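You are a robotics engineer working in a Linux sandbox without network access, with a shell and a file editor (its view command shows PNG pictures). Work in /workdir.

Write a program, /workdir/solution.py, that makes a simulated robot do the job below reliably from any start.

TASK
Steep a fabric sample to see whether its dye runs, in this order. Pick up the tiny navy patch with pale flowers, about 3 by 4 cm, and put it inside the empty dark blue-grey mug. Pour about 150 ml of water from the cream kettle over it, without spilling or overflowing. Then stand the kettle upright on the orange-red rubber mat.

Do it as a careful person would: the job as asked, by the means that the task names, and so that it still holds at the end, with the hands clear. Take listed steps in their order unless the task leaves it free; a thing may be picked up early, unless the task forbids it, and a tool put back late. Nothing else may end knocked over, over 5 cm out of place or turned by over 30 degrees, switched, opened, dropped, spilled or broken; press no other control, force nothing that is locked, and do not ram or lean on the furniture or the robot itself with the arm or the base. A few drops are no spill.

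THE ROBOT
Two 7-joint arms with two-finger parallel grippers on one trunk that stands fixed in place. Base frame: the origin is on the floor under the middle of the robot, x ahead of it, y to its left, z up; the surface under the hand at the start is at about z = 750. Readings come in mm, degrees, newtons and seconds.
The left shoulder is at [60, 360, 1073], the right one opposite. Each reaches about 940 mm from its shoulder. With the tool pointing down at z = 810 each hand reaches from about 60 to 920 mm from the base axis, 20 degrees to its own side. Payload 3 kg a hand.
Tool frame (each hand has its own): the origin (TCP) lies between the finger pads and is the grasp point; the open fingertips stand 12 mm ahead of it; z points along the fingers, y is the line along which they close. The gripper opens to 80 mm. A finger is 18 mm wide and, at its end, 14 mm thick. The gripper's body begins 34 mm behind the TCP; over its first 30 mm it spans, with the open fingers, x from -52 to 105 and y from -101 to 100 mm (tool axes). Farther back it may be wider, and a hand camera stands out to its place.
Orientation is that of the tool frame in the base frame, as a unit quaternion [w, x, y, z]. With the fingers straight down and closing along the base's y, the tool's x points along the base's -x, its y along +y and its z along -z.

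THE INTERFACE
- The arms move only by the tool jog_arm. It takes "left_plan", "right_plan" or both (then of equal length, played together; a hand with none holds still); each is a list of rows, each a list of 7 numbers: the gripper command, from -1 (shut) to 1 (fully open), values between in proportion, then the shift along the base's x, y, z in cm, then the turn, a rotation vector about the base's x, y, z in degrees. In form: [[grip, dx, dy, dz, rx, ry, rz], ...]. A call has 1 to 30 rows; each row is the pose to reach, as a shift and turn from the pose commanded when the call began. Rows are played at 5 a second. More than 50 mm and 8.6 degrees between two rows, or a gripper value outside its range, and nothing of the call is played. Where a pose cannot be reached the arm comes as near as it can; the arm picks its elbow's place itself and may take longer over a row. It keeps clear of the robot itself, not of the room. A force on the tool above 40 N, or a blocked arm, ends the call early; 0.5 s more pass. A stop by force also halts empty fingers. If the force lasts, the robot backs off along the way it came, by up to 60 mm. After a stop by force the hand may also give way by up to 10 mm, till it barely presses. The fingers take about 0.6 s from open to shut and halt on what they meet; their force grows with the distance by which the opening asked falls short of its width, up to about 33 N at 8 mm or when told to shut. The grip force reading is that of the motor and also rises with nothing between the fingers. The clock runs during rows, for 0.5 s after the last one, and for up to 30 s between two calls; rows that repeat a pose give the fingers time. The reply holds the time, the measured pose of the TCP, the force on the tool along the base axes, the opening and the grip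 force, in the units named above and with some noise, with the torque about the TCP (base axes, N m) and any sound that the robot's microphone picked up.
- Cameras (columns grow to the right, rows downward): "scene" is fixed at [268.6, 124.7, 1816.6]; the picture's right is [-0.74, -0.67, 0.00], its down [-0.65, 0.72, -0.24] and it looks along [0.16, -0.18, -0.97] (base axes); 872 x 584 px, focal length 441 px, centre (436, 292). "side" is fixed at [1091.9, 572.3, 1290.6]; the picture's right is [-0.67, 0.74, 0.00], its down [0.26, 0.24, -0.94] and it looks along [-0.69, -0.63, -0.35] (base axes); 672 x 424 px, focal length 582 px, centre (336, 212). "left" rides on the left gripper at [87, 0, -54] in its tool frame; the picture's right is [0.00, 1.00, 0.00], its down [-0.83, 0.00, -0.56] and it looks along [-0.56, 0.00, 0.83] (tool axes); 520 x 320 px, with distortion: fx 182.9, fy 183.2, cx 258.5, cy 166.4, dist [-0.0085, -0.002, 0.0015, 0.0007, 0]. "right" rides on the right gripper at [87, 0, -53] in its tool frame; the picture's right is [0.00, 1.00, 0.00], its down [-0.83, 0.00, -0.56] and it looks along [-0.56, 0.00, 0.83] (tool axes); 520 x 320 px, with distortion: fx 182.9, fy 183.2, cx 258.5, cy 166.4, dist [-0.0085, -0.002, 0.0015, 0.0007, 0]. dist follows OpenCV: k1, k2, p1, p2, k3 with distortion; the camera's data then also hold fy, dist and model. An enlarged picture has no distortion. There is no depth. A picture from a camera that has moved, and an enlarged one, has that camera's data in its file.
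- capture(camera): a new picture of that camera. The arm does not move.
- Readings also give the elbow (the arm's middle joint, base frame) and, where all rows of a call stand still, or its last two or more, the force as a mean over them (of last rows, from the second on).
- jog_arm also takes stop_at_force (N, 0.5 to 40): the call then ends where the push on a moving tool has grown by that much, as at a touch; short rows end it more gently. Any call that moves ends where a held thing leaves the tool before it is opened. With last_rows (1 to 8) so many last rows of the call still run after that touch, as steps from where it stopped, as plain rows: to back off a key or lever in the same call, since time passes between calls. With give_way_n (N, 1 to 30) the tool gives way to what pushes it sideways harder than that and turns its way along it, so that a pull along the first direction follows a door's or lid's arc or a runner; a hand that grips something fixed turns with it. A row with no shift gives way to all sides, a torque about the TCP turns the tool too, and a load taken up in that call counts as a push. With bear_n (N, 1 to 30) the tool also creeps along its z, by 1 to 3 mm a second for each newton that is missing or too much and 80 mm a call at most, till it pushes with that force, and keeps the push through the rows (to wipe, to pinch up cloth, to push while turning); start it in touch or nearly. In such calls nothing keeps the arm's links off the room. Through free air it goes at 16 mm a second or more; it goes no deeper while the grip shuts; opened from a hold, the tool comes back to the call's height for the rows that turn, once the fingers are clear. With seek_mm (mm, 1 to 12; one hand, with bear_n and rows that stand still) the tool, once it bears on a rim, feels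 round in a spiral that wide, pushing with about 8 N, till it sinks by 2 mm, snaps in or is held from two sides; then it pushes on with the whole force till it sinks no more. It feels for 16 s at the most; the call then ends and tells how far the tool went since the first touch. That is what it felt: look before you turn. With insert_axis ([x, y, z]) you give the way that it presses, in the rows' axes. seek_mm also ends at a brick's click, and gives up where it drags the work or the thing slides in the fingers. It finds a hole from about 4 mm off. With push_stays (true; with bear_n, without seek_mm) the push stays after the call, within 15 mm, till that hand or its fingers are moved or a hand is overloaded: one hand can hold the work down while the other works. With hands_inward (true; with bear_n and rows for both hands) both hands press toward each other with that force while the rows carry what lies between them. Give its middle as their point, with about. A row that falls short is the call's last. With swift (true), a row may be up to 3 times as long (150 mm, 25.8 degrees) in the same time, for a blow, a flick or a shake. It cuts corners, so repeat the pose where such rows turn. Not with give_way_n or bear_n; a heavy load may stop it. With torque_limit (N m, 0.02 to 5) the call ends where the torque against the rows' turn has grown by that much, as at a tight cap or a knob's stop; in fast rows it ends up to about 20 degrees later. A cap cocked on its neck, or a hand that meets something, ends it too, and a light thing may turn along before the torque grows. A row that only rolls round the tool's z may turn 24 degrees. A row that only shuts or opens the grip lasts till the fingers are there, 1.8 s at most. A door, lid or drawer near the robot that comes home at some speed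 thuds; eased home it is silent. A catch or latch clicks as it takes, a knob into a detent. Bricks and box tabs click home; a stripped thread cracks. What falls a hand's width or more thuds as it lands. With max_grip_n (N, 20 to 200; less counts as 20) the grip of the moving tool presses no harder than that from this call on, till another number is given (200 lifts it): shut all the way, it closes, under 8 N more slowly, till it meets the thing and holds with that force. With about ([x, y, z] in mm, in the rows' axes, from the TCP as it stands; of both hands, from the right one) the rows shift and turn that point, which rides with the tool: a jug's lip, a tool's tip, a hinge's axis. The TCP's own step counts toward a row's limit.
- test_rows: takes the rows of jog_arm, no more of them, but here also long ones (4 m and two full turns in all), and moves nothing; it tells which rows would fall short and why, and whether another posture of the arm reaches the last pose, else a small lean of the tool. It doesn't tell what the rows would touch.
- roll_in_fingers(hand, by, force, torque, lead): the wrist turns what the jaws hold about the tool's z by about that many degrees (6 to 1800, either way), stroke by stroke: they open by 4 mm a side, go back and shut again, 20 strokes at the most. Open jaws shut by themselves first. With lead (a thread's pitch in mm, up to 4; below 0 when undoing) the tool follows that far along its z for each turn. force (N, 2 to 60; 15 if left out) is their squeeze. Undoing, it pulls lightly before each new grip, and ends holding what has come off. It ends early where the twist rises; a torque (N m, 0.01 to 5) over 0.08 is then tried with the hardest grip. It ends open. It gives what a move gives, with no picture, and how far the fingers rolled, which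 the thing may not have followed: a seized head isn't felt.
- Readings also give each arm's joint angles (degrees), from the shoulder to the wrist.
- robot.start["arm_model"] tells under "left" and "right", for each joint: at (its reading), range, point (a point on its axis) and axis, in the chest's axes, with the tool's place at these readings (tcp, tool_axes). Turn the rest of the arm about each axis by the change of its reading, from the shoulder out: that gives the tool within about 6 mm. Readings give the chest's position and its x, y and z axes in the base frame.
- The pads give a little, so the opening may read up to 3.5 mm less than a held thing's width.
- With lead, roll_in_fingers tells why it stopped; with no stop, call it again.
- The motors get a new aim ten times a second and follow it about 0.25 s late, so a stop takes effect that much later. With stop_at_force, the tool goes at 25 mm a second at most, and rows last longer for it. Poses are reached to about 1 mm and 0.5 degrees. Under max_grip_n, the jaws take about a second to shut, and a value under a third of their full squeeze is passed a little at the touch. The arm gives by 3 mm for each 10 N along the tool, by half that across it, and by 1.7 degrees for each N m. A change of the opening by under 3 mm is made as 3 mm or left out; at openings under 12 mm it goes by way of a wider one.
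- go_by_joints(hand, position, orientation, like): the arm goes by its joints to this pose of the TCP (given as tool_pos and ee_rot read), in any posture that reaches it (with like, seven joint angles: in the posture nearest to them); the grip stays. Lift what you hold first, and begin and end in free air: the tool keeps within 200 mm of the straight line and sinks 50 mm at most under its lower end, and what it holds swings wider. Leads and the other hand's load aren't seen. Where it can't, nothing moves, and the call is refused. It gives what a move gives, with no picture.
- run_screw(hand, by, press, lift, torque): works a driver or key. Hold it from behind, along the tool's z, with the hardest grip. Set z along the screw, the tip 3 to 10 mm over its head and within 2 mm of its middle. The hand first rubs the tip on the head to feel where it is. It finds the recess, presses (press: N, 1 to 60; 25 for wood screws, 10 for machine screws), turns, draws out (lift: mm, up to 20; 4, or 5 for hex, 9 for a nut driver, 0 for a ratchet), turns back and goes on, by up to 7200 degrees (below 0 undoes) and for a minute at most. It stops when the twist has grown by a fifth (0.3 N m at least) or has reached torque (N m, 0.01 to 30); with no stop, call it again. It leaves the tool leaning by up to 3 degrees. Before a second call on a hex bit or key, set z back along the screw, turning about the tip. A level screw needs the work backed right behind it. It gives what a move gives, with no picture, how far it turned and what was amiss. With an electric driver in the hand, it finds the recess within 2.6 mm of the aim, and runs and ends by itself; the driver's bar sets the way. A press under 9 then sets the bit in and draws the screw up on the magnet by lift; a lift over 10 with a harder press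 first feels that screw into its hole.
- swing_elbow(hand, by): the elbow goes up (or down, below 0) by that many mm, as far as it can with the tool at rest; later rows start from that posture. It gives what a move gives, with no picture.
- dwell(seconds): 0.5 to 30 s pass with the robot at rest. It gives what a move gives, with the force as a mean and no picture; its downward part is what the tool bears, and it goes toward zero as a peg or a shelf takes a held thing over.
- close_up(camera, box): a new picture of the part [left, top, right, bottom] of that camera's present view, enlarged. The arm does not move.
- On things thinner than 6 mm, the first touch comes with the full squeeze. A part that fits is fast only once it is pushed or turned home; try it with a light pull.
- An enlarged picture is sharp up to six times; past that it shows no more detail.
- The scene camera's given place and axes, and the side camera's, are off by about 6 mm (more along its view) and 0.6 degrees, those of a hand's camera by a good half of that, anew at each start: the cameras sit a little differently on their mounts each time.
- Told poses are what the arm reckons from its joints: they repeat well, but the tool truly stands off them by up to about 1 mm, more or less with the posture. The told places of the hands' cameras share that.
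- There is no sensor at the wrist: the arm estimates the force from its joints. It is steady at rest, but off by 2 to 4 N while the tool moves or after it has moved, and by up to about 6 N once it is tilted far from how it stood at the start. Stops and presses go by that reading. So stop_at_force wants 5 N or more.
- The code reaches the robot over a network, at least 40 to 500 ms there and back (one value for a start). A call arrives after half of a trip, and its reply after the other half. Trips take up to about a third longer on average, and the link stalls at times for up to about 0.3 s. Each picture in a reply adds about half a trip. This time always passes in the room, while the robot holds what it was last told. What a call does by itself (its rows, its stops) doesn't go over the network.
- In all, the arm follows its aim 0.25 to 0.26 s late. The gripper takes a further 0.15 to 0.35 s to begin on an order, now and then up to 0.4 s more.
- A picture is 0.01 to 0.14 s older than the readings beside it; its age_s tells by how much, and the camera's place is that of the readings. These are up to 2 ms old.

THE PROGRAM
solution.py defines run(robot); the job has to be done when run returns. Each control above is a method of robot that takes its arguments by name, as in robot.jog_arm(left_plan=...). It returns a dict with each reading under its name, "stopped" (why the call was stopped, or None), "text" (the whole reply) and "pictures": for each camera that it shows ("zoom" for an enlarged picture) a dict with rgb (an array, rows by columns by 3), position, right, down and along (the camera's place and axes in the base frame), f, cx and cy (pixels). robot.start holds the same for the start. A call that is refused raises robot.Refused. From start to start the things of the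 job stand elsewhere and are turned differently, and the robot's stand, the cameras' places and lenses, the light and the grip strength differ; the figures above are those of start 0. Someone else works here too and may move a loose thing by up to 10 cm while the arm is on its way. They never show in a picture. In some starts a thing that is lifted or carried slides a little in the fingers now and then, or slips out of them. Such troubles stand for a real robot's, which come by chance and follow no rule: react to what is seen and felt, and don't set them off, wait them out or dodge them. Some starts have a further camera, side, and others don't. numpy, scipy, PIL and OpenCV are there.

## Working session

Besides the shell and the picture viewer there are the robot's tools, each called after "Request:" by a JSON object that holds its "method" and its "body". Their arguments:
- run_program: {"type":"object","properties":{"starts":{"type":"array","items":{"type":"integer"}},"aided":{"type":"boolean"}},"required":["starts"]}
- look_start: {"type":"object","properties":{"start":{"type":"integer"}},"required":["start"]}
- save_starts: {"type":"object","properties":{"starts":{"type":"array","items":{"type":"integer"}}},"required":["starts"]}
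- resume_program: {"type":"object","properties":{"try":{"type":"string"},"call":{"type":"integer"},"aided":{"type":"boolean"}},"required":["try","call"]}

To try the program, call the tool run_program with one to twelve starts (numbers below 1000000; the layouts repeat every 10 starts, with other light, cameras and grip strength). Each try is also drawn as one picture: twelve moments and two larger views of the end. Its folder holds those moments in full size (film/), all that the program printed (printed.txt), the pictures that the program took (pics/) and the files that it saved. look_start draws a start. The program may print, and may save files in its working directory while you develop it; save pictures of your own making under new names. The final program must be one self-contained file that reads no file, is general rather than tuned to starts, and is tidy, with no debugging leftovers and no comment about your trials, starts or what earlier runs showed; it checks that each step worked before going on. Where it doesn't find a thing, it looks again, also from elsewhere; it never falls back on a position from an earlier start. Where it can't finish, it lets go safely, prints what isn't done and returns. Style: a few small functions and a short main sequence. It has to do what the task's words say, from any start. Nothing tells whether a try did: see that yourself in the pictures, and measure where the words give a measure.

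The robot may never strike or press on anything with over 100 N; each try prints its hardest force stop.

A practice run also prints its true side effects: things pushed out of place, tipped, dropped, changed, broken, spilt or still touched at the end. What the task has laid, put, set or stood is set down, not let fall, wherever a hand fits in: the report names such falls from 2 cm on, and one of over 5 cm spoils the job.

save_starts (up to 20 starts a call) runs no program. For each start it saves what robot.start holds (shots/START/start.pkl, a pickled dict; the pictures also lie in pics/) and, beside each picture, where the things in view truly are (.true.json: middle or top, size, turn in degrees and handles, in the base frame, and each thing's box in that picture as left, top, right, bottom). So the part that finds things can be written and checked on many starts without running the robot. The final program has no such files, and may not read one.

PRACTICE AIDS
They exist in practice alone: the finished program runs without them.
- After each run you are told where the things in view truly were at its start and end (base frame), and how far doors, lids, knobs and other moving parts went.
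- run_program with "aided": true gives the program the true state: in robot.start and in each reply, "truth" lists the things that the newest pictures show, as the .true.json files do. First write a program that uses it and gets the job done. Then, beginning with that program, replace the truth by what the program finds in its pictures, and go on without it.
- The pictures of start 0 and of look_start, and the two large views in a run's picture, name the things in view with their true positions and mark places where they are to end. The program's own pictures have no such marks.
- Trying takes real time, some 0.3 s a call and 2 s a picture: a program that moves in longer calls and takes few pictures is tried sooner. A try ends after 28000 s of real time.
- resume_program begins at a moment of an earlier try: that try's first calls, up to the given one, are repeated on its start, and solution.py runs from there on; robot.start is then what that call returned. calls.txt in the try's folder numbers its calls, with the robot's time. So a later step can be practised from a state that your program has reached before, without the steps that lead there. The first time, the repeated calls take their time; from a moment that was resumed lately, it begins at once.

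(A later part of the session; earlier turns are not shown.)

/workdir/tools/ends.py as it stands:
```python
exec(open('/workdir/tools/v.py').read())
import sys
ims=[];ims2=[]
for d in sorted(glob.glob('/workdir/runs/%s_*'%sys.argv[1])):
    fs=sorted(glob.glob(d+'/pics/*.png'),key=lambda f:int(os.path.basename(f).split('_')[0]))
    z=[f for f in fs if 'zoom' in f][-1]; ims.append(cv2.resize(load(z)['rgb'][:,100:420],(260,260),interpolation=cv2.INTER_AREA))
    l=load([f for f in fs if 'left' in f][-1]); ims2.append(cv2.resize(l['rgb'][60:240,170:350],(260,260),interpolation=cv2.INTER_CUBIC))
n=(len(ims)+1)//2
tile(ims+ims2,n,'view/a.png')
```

Request:
{"method": "run_program", "body": {"starts": [70,71,72,73,74,75,76,77,78,79], "aided": false}}

```text
start 70: the program ran to its end; ended at 252 s after 171 calls; force stops 0; side effects: none; picture: runs/029_start70/film.png
truly, at the start (base frame, mm): navy floral patch middle [519.0, -230.0, 753.0], its own corners [[530.0, -249.0, 752.0], [510.0, -248.0, 751.0], [507.0, -234.0, 754.0], [527.0, -248.0, 753.0]], 63% lying open; grey mug middle [787.0, -143.0, 801.0], turned -80.0 degrees; kettle middle [390.0, 260.0, 848.0], turned 120.0 degrees; iron rest top [370.0, -60.0, 756.0], turned -90.0 degrees; kettle lid middle [404.0, 236.0, 949.0], turned to -0.0 degrees (shut 0.0, open 82.0); blue mountain fabric middle [697.0, -227.0, 755.0], its own corners [[766.0, -301.0, 751.0], [661.0, -330.0, 751.0], [630.0, -154.0, 760.0], [768.0, -294.0, 760.0]], 28% lying open; glue brush middle [764.0, 141.0, 828.0], turned -148.0 degrees; black pen middle [756.0, 134.0, 821.0], turned -146.0 degrees; thick grey marker middle [772.0, 149.0, 818.0], turned -146.0 degrees; black pen middle [767.0, 115.0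, 814.0], turned -146.0 degrees; white fabric pen middle [783.0, 163.0, 818.0], turned -146.0 degrees; glue brush middle [794.0, 119.0, 828.0], turned -146.0 degrees; pen cup middle [783.0, 136.0, 820.0], turned -160.0 degrees; grey marker middle [789.0, 141.0, 819.0], turned -146.0 degrees; grey brush pen middle [789.0, 110.0, 816.0], turned -146.0 degrees; white fineliner middle [794.0, 159.0, 813.0], turned -147.0 degrees
truly, at the end (base frame, mm): navy floral patch middle [780.0, -124.0, 763.0], its own corners [[799.0, -132.0, 763.0], [796.0, -132.0, 757.0], [782.0, -128.0, 757.0], [790.0, -140.0, 766.0]], 44% lying open; grey mug middle [787.0, -143.0, 801.0], turned -80.0 degrees; kettle middle [385.0, -88.0, 854.0], turned -66.0 degrees; iron rest top [370.0, -60.0, 756.0], turned -90.0 degrees
truly, parts that move: kettle lid turns from 0 (shut) to 82 (open) degrees: -0 at the start, -0 to -0 on the way, -0 at the end; kettle switch turns from 0 (shut) to 14 (open) degrees: -0 at the start, -0 to -0 on the way, 0 at the end
The mug holds about 147 ml.
Done.

start 71: the program ran to its end; ended at 244 s after 148 calls; force stops 0; side effects: none; picture: runs/029_start71/film.png
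truly, at the start (base frame, mm): navy floral patch middle [520.0, -280.0, 753.0], its own corners [[530.0, -299.0, 752.0], [510.0, -298.0, 751.0], [507.0, -283.0, 754.0], [527.0, -298.0, 753.0]], 63% lying open; grey mug middle [787.0, -193.0, 801.0], turned -80.0 degrees; kettle middle [420.0, 192.0, 848.0], turned -105.0 degrees; iron rest top [370.0, -110.0, 756.0], turned -90.0 degrees; kettle lid middle [428.0, 219.0, 949.0], turned to -0.0 degrees (shut 0.0, open 82.0); glue brush middle [764.0, 92.0, 828.0], turned -148.0 degrees; black pen middle [756.0, 84.0, 821.0], turned -146.0 degrees; thick grey marker middle [772.0, 99.0, 818.0], turned -146.0 degrees; white fabric pen middle [783.0, 114.0, 818.0], turned -146.0 degrees; pen cup middle [783.0, 86.0, 820.0], turned -160.0 degrees; grey marker middle [788.0, 91.0, 819.0], turned -146.0 degrees; glue brush middle [794.0, 69.0, 828.0], turned -146.0 degrees; black pen middle [767.0, 65.0, 814.0], turned -146.0 degrees; white fineliner middle [794.0, 109.0, 813.0], turned -147.0 degrees; grey brush pen middle [789.0, 60.0, 816.0], turned -146.0 degrees; black pen middle [809.0, 94.0, 815.0], turned -146.0 degrees
truly, at the end (base frame, mm): navy floral patch middle [792.0, -171.0, 764.0], its own corners [[807.0, -184.0, 758.0], [796.0, -190.0, 760.0], [790.0, -178.0, 761.0], [804.0, -185.0, 768.0]], 33% lying open; grey mug middle [787.0, -193.0, 801.0], turned -80.0 degrees; kettle middle [392.0, -138.0, 854.0], turned -66.0 degrees; iron rest top [370.0, -110.0, 756.0], turned -90.0 degrees
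truly, parts that move: kettle lid turns from 0 (shut) to 82 (open) degrees: -0 at the start, -0 to -0 on the way, -0 at the end; kettle switch turns from 0 (shut) to 14 (open) degrees: -0 at the start, -0 to -0 on the way, 0 at the end
The mug holds about 146 ml.
Done.

start 72: the program ran to its end; ended at 217 s after 160 calls; force stops 0; side effects: none; picture: runs/029_start72/film.png
truly, at the start (base frame, mm): navy floral patch middle [520.0, -280.0, 753.0], its own corners [[530.0, -299.0, 752.0], [510.0, -298.0, 751.0], [507.0, -283.0, 754.0], [527.0, -298.0, 753.0]], 63% lying open; grey mug middle [787.0, -193.0, 801.0], turned -80.0 degrees; kettle middle [416.0, 235.0, 848.0], turned 64.0 degrees; iron rest top [370.0, -110.0, 756.0], turned -90.0 degrees; kettle lid middle [403.0, 210.0, 949.0], turned to -0.0 degrees (shut 0.0, open 82.0); kettle switch middle [513.0, 215.0, 772.0], turned to -0.0 degrees (shut 0.0, open 14.0); glue brush middle [764.0, 92.0, 828.0], turned -148.0 degrees; black pen middle [756.0, 84.0, 821.0], turned -146.0 degrees; thick grey marker middle [772.0, 99.0, 818.0], turned -146.0 degrees; white fabric pen middle [783.0, 114.0, 818.0], turned -146.0 degrees; black pen middle [767.0, 65.0, 814.0], turned -146.0 degrees; pen cup middle [783.0, 86.0, 820.0], turned -160.0 degrees; grey marker middle [788.0, 91.0, 819.0], turned -146.0 degrees; glue brush middle [794.0, 69.0, 828.0], turned -146.0 degrees; blue mountain fabric middle [697.0, -277.0, 755.0], its own corners [[766.0, -351.0, 751.0], [661.0, -379.0, 751.0], [630.0, -204.0, 760.0], [768.0, -344.0, 760.0]], 28% lying open; white fineliner middle [794.0, 109.0, 813.0], turned -147.0 degrees
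truly, at the end (base frame, mm): navy floral patch middle [791.0, -170.0, 764.0], its own corners [[806.0, -182.0, 758.0], [796.0, -188.0, 760.0], [790.0, -176.0, 761.0], [803.0, -184.0, 770.0]], 37% lying open; grey mug middle [787.0, -193.0, 801.0], turned -80.0 degrees; kettle middle [388.0, -136.0, 854.0], turned -66.0 degrees; iron rest top [370.0, -110.0, 756.0], turned -90.0 degrees
truly, parts that move: kettle lid turns from 0 (shut) to 82 (open) degrees: -0 at the start, -0 to -0 on the way, -0 at the end; kettle switch turns from 0 (shut) to 14 (open) degrees: -0 at the start, -0 to -0 on the way, 0 at the end
The mug holds about 146 ml.
Done.

start 73: the program ran to its end; ended at 208 s after 153 calls; force stops 0; side effects: none; picture: runs/029_start73/film.png
truly, at the start (base frame, mm): navy floral patch middle [519.0, -230.0, 753.0], its own corners [[530.0, -249.0, 752.0], [510.0, -248.0, 751.0], [507.0, -234.0, 754.0], [527.0, -248.0, 753.0]], 63% lying open; grey mug middle [787.0, -143.0, 801.0], turned -80.0 degrees; kettle middle [376.0, 339.0, 848.0], turned 180.0 degrees; iron rest top [370.0, -60.0, 756.0], turned -90.0 degrees; kettle lid middle [404.0, 338.0, 949.0], turned to -0.0 degrees (shut 0.0, open 82.0); glue brush middle [764.0, 141.0, 828.0], turned -148.0 degrees; black pen middle [756.0, 134.0, 821.0], turned -146.0 degrees; thick grey marker middle [772.0, 149.0, 818.0], turned -146.0 degrees; black pen middle [767.0, 115.0, 814.0], turned -146.0 degrees; pen cup middle [783.0, 136.0, 820.0], turned -160.0 degrees; glue brush middle [794.0, 119.0, 828.0], turned -146.0 degrees; white fabric pen middle [783.0, 163.0, 818.0], turned -146.0 degrees; grey marker middle [789.0, 141.0, 819.0], turned -146.0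 degrees; grey brush pen middle [789.0, 110.0, 816.0], turned -146.0 degrees; white fineliner middle [794.0, 159.0, 813.0], turned -147.0 degrees; green felt pen middle [806.0, 122.0, 817.0], turned -146.0 degrees
truly, at the end (base frame, mm): navy floral patch middle [778.0, -128.0, 763.0], its own corners [[795.0, -138.0, 763.0], [792.0, -138.0, 757.0], [779.0, -132.0, 757.0], [787.0, -145.0, 765.0]], 45% lying open; grey mug middle [787.0, -143.0, 801.0], turned -80.0 degrees; kettle middle [386.0, -83.0, 854.0], turned -66.0 degrees; iron rest top [370.0, -60.0, 756.0], turned -90.0 degrees
truly, parts that move: kettle lid turns from 0 (shut) to 82 (open) degrees: -0 at the start, -0 to -0 on the way, -0 at the end; kettle switch turns from 0 (shut) to 14 (open) degrees: -0 at the start, -0 to -0 on the way, 0 at the end
The mug holds about 155 ml.
Done.

start 74: the program ran to its end; ended at 234 s after 157 calls; force stops 0; side effects: none; picture: runs/029_start74/film.png
truly, at the start (base frame, mm): navy floral patch middle [520.0, -230.0, 753.0], its own corners [[530.0, -249.0, 752.0], [510.0, -248.0, 751.0], [507.0, -233.0, 754.0], [527.0, -248.0, 753.0]], 63% lying open; grey mug middle [787.0, -143.0, 801.0], turned -80.0 degrees; kettle middle [355.0, 338.0, 848.0], turned -166.0 degrees; iron rest top [370.0, -60.0, 756.0], turned -90.0 degrees; kettle lid middle [383.0, 344.0, 949.0], turned to -0.0 degrees (shut 0.0, open 82.0); glue brush middle [764.0, 142.0, 828.0], turned -148.0 degrees; black pen middle [756.0, 134.0, 821.0], turned -146.0 degrees; thick grey marker middle [772.0, 149.0, 818.0], turned -146.0 degrees; white fabric pen middle [783.0, 164.0, 818.0], turned -146.0 degrees; pen cup middle [783.0, 136.0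, 820.0], turned -160.0 degrees; grey marker middle [788.0, 141.0, 819.0], turned -146.0 degrees; white fineliner middle [794.0, 159.0, 813.0], turned -147.0 degrees; glue brush middle [794.0, 119.0, 828.0], turned -146.0 degrees; black pen middle [767.0, 115.0, 814.0], turned -146.0 degrees; black pen middle [809.0, 144.0, 815.0], turned -146.0 degrees; grey brush pen middle [789.0, 110.0, 816.0], turned -146.0 degrees
truly, at the end (base frame, mm): navy floral patch middle [781.0, -121.0, 765.0], its own corners [[800.0, -130.0, 763.0], [792.0, -136.0, 759.0], [782.0, -127.0, 760.0], [794.0, -134.0, 770.0]], 41% lying open; grey mug middle [787.0, -143.0, 801.0], turned -80.0 degrees; kettle middle [383.0, -84.0, 854.0], turned -66.0 degrees; iron rest top [370.0, -60.0, 756.0], turned -90.0 degrees
truly, parts that move: kettle lid turns from 0 (shut) to 82 (open) degrees: -0 at the start, -0 to -0 on the way, -0 at the end; kettle switch turns from 0 (shut) to 14 (open) degrees: -0 at the start, -0 to -0 on the way, 0 at the end
The mug holds about 146 ml.
Done.

start 75: the program ran to its end; ended at 229 s after 158 calls; force stops 0; side effects: none; picture: runs/029_start75/film.png
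truly, at the start (base frame, mm): navy floral patch middle [520.0, -230.0, 753.0], its own corners [[530.0, -249.0, 752.0], [510.0, -248.0, 751.0], [507.0, -233.0, 754.0], [527.0, -248.0, 753.0]], 63% lying open; grey mug middle [787.0, -143.0, 801.0], turned -80.0 degrees; kettle middle [373.0, 355.0, 848.0], turned -178.0 degrees; iron rest top [370.0, -60.0, 756.0], turned -90.0 degrees; kettle lid middle [401.0, 355.0, 949.0], turned to -0.0 degrees (shut 0.0, open 82.0); glue brush middle [764.0, 142.0, 828.0], turned -148.0 degrees; black pen middle [756.0, 134.0, 821.0], turned -146.0 degrees; thick grey marker middle [772.0, 149.0, 818.0], turned -146.0 degrees; white fabric pen middle [783.0, 164.0, 818.0], turned -146.0 degrees; pen cup middle [783.0, 136.0, 820.0], turned -160.0 degrees; black pen middle [767.0, 115.0, 814.0], turned -146.0 degrees; grey marker middle [788.0, 141.0, 819.0], turned -146.0 degrees; glue brush middle [794.0, 119.0, 828.0], turned -146.0 degrees; white fineliner middle [794.0, 159.0, 813.0], turned -147.0 degrees; grey brush pen middle [789.0, 110.0, 816.0], turned -146.0 degrees; black pen middle [809.0, 144.0, 815.0], turned -146.0 degrees
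truly, at the end (base frame, mm): navy floral patch middle [783.0, -124.0, 765.0], its own corners [[805.0, -126.0, 757.0], [793.0, -140.0, 757.0], [782.0, -131.0, 766.0], [795.0, -135.0, 775.0]], 43% lying open; grey mug middle [787.0, -143.0, 801.0], turned -80.0 degrees; kettle middle [383.0, -85.0, 854.0], turned -66.0 degrees; iron rest top [370.0, -60.0, 756.0], turned -90.0 degrees
truly, parts that move: kettle lid turns from 0 (shut) to 82 (open) degrees: -0 at the start, -0 to -0 on the way, -0 at the end; kettle switch turns from 0 (shut) to 14 (open) degrees: -0 at the start, -0 to -0 on the way, 0 at the end
The mug holds about 146 ml.
Done.

start 76: the program ran to its end; ended at 183 s after 140 calls; force stops 0; side effects: none; picture: runs/029_start76/film.png
truly, at the start (base frame, mm): navy floral patch middle [520.0, -180.0, 753.0], its own corners [[530.0, -199.0, 752.0], [510.0, -198.0, 751.0], [507.0, -184.0, 754.0], [527.0, -198.0, 753.0]], 63% lying open; grey mug middle [787.0, -93.0, 801.0], turned -80.0 degrees; kettle middle [432.0, 338.0, 848.0], turned -101.0 degrees; iron rest top [370.0, -10.0, 756.0], turned -90.0 degrees; kettle lid middle [438.0, 365.0, 949.0], turned to -0.0 degrees (shut 0.0, open 82.0); glue brush middle [764.0, 191.0, 828.0], turned -148.0 degrees; black pen middle [756.0, 184.0, 821.0], turned -146.0 degrees; blue mountain fabric middle [697.0, -177.0, 755.0], its own corners [[766.0, -251.0, 751.0], [661.0, -280.0, 751.0], [630.0, -104.0, 760.0], [768.0, -244.0, 760.0]], 28% lying open; thick grey marker middle [772.0, 199.0, 818.0], turned -146.0 degrees; black pen middle [767.0, 165.0, 814.0], turned -146.0 degrees; glue brush middle [794.0, 169.0, 828.0], turned -146.0 degrees; white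 fabric pen middle [783.0, 213.0, 818.0], turned -146.0 degrees; pen cup middle [783.0, 186.0, 820.0], turned -160.0 degrees; grey marker middle [789.0, 191.0, 819.0], turned -146.0 degrees; grey brush pen middle [789.0, 160.0, 816.0], turned -146.0 degrees; white fineliner middle [794.0, 209.0, 813.0], turned -147.0 degrees
truly, at the end (base frame, mm): navy floral patch middle [784.0, -69.0, 764.0], its own corners [[799.0, -81.0, 758.0], [789.0, -87.0, 760.0], [782.0, -75.0, 761.0], [797.0, -82.0, 769.0]], 36% lying open; grey mug middle [787.0, -93.0, 801.0], turned -80.0 degrees; kettle middle [386.0, -35.0, 854.0], turned -66.0 degrees; iron rest top [370.0, -10.0, 756.0], turned -90.0 degrees
truly, parts that move: kettle lid turns from 0 (shut) to 82 (open) degrees: -0 at the start, -0 to -0 on the way, -0 at the end; kettle switch turns from 0 (shut) to 14 (open) degrees: -0 at the start, -0 to -0 on the way, 0 at the end
The mug holds about 144 ml.
Done.

start 77: the program ran to its end; ended at 275 s after 158 calls; force stops 0; side effects: none; picture: runs/029_start77/film.png
truly, at the start (base frame, mm): navy floral patch middle [520.0, -180.0, 753.0], its own corners [[530.0, -199.0, 752.0], [510.0, -198.0, 751.0], [507.0, -184.0, 754.0], [527.0, -198.0, 753.0]], 63% lying open; grey mug middle [787.0, -93.0, 801.0], turned -80.0 degrees; kettle middle [426.0, 308.0, 848.0], turned -114.0 degrees; iron rest top [370.0, -10.0, 756.0], turned -90.0 degrees; kettle lid middle [438.0, 333.0, 949.0], turned to -0.0 degrees (shut 0.0, open 82.0); blue mountain fabric middle [697.0, -177.0, 755.0], its own corners [[766.0, -251.0, 751.0], [661.0, -280.0, 751.0], [630.0, -104.0, 760.0], [768.0, -244.0, 760.0]], 28% lying open; kettle switch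 middle [328.0, 326.0, 772.0], turned to -0.0 degrees (shut 0.0, open 14.0); glue brush middle [764.0, 191.0, 828.0], turned -148.0 degrees; black pen middle [756.0, 184.0, 821.0], turned -146.0 degrees; orange floral fabric middle [644.0, 15.0, 765.0], its own corners [[707.0, -51.0, 761.0], [629.0, -63.0, 763.0], [605.0, 23.0, 764.0], [706.0, -50.0, 763.0]], 58% lying open; thick grey marker middle [772.0, 199.0, 818.0], turned -146.0 degrees; black pen middle [767.0, 165.0, 814.0], turned -146.0 degrees; white fabric pen middle [783.0, 213.0, 818.0], turned -146.0 degrees; red floral fabric middle [682.0, 10.0, 761.0], its own corners [[743.0, -61.0, 763.0], [648.0, -80.0, 759.0], [617.0, 85.0, 766.0], [743.0, -56.0, 765.0]], 56% lying open; pen cup middle [783.0, 186.0, 820.0], turned -160.0 degrees; grey marker middle [789.0, 191.0, 819.0], turned -146.0 degrees
truly, at the end (base frame, mm): navy floral patch middle [776.0, -82.0, 762.0], its own corners [[793.0, -92.0, 768.0], [794.0, -90.0, 760.0], [782.0, -82.0, 759.0], [786.0, -97.0, 765.0]], 43% lying open; grey mug middle [787.0, -93.0, 801.0], turned -80.0 degrees; kettle middle [385.0, -30.0, 854.0], turned -66.0 degrees; iron rest top [370.0, -10.0, 756.0], turned -90.0 degrees
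truly, parts that move: kettle lid turns from 0 (shut) to 82 (open) degrees: -0 at the start, -0 to -0 on the way, -0 at the end; kettle switch turns from 0 (shut) to 14 (open) degrees: -0 at the start, -0 to -0 on the way, 0 at the end
The mug holds about 144 ml.
Done.

start 78: the program ran to its end; ended at 218 s after 166 calls; force stops 0; side effects: none; picture: runs/029_start78/film.png
truly, at the start (base frame, mm): navy floral patch middle [519.0, -230.0, 753.0], its own corners [[530.0, -249.0, 752.0], [510.0, -248.0, 751.0], [507.0, -234.0, 754.0], [527.0, -248.0, 753.0]], 63% lying open; grey mug middle [787.0, -143.0, 801.0], turned -80.0 degrees; kettle middle [327.0, 200.0, 848.0], turned -167.0 degrees; iron rest top [370.0, -60.0, 756.0], turned -90.0 degrees; kettle lid middle [355.0, 206.0, 949.0], turned to -0.0 degrees (shut 0.0, open 82.0); glue brush middle [764.0, 141.0, 828.0], turned -148.0 degrees; black pen middle [756.0, 134.0, 821.0], turned -146.0 degrees; thick grey marker middle [772.0, 149.0, 818.0], turned -146.0 degrees; black pen middle [767.0, 115.0, 814.0], turned -146.0 degrees; glue brush middle [794.0, 119.0, 828.0], turned -146.0 degrees; pen cup middle [783.0, 136.0, 820.0], turned -160.0 degrees; white fabric pen middle [783.0, 163.0, 818.0], turned -146.0 degrees; grey marker middle [789.0, 141.0, 819.0], turned -146.0 degrees; grey brush pen middle [789.0, 110.0, 816.0], turned -146.0 degrees; white fineliner middle [794.0, 159.0, 813.0], turned -147.0 degrees; green felt pen middle [806.0, 122.0, 817.0], turned -146.0 degrees
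truly, at the end (base frame, mm): navy floral patch middle [783.0, -124.0, 763.0], its own corners [[803.0, -127.0, 765.0], [800.0, -129.0, 757.0], [786.0, -126.0, 757.0], [797.0, -137.0, 766.0]], 46% lying open; grey mug middle [787.0, -143.0, 801.0], turned -80.0 degrees; kettle middle [385.0, -86.0, 854.0], turned -66.0 degrees; iron rest top [370.0, -60.0, 756.0], turned -90.0 degrees
truly, parts that move: kettle lid turns from 0 (shut) to 82 (open) degrees: -0 at the start, -0 to -0 on the way, -0 at the end; kettle switch turns from 0 (shut) to 14 (open) degrees: -0 at the start, -0 to -0 on the way, 0 at the end
The mug holds about 146 ml.
Done.

start 79: the program ran to its end; ended at 222 s after 161 calls; force stops 0; side effects: none; picture: runs/029_start79/film.png
truly, at the start (base frame, mm): navy floral patch middle [520.0, -180.0, 753.0], its own corners [[530.0, -199.0, 752.0], [510.0, -198.0, 751.0], [507.0, -183.0, 754.0], [527.0, -198.0, 753.0]], 63% lying open; grey mug middle [787.0, -93.0, 801.0], turned -80.0 degrees; kettle middle [321.0, 371.0, 848.0], turned -7.0 degrees; iron rest top [370.0, -10.0, 756.0], turned -90.0 degrees; kettle lid middle [293.0, 375.0, 949.0], turned to -0.0 degrees (shut 0.0, open 82.0); glue brush middle [764.0, 192.0, 828.0], turned -148.0 degrees; black pen middle [756.0, 184.0, 821.0], turned -146.0 degrees; thick grey marker middle [772.0, 199.0, 818.0], turned -146.0 degrees; black pen middle [767.0, 165.0, 814.0], turned -146.0 degrees; blue mountain fabric middle [697.0, -177.0, 755.0], its own corners [[766.0, -251.0, 751.0], [661.0, -279.0, 751.0], [630.0, -104.0, 760.0], [768.0, -244.0, 760.0]], 28% lying open; white fabric pen middle [783.0, 214.0, 818.0], turned -146.0 degrees;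 pen cup middle [783.0, 186.0, 820.0], turned -160.0 degrees; glue brush middle [794.0, 169.0, 828.0], turned -146.0 degrees; grey marker middle [788.0, 191.0, 819.0], turned -146.0 degrees; grey brush pen middle [789.0, 160.0, 816.0], turned -146.0 degrees; white fineliner middle [794.0, 209.0, 813.0], turned -147.0 degrees
truly, at the end (base frame, mm): navy floral patch middle [777.0, -76.0, 763.0], its own corners [[796.0, -82.0, 763.0], [793.0, -83.0, 757.0], [780.0, -79.0, 757.0], [790.0, -91.0, 765.0]], 46% lying open; grey mug middle [787.0, -93.0, 801.0], turned -80.0 degrees; kettle middle [386.0, -29.0, 854.0], turned -66.0 degrees; iron rest top [370.0, -10.0, 756.0], turned -90.0 degrees
truly, parts that move: kettle lid turns from 0 (shut) to 82 (open) degrees: -0 at the start, -0 to -0 on the way, -0 at the end; kettle switch turns from 0 (shut) to 14 (open) degrees: -0 at the start, -0 to -0 on the way, 0 at the end
The mug holds about 152 ml.
Done.
```

```bash
cd /workdir && cp solution.py dev/solution_029.py && python tools/ends.py 029
```

```text
(no output)
```

View /workdir/view/a.png

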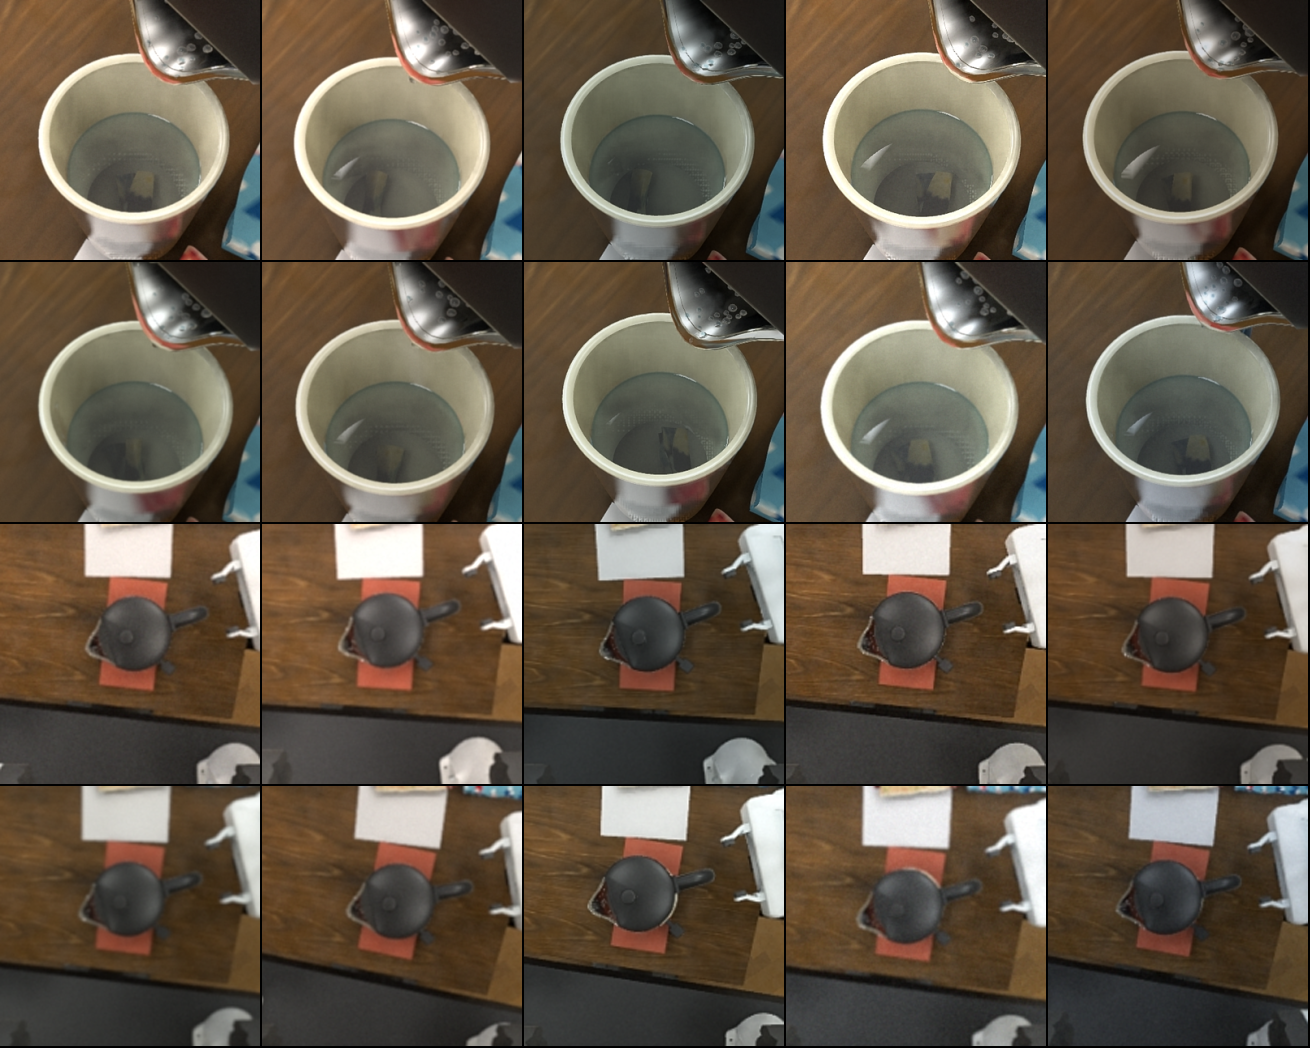

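View /workdir/runs/029_start77/film.png

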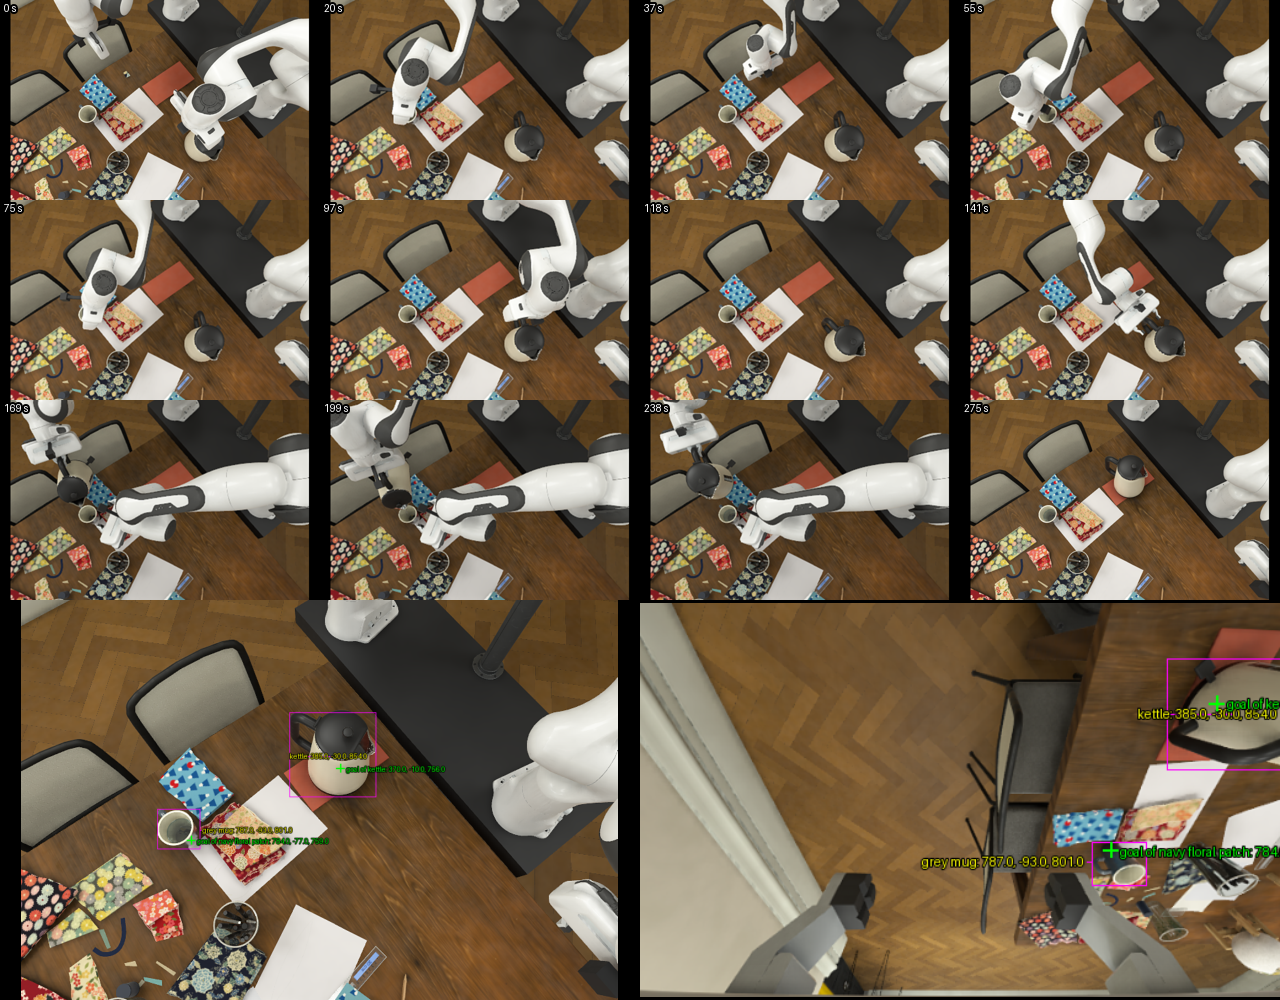

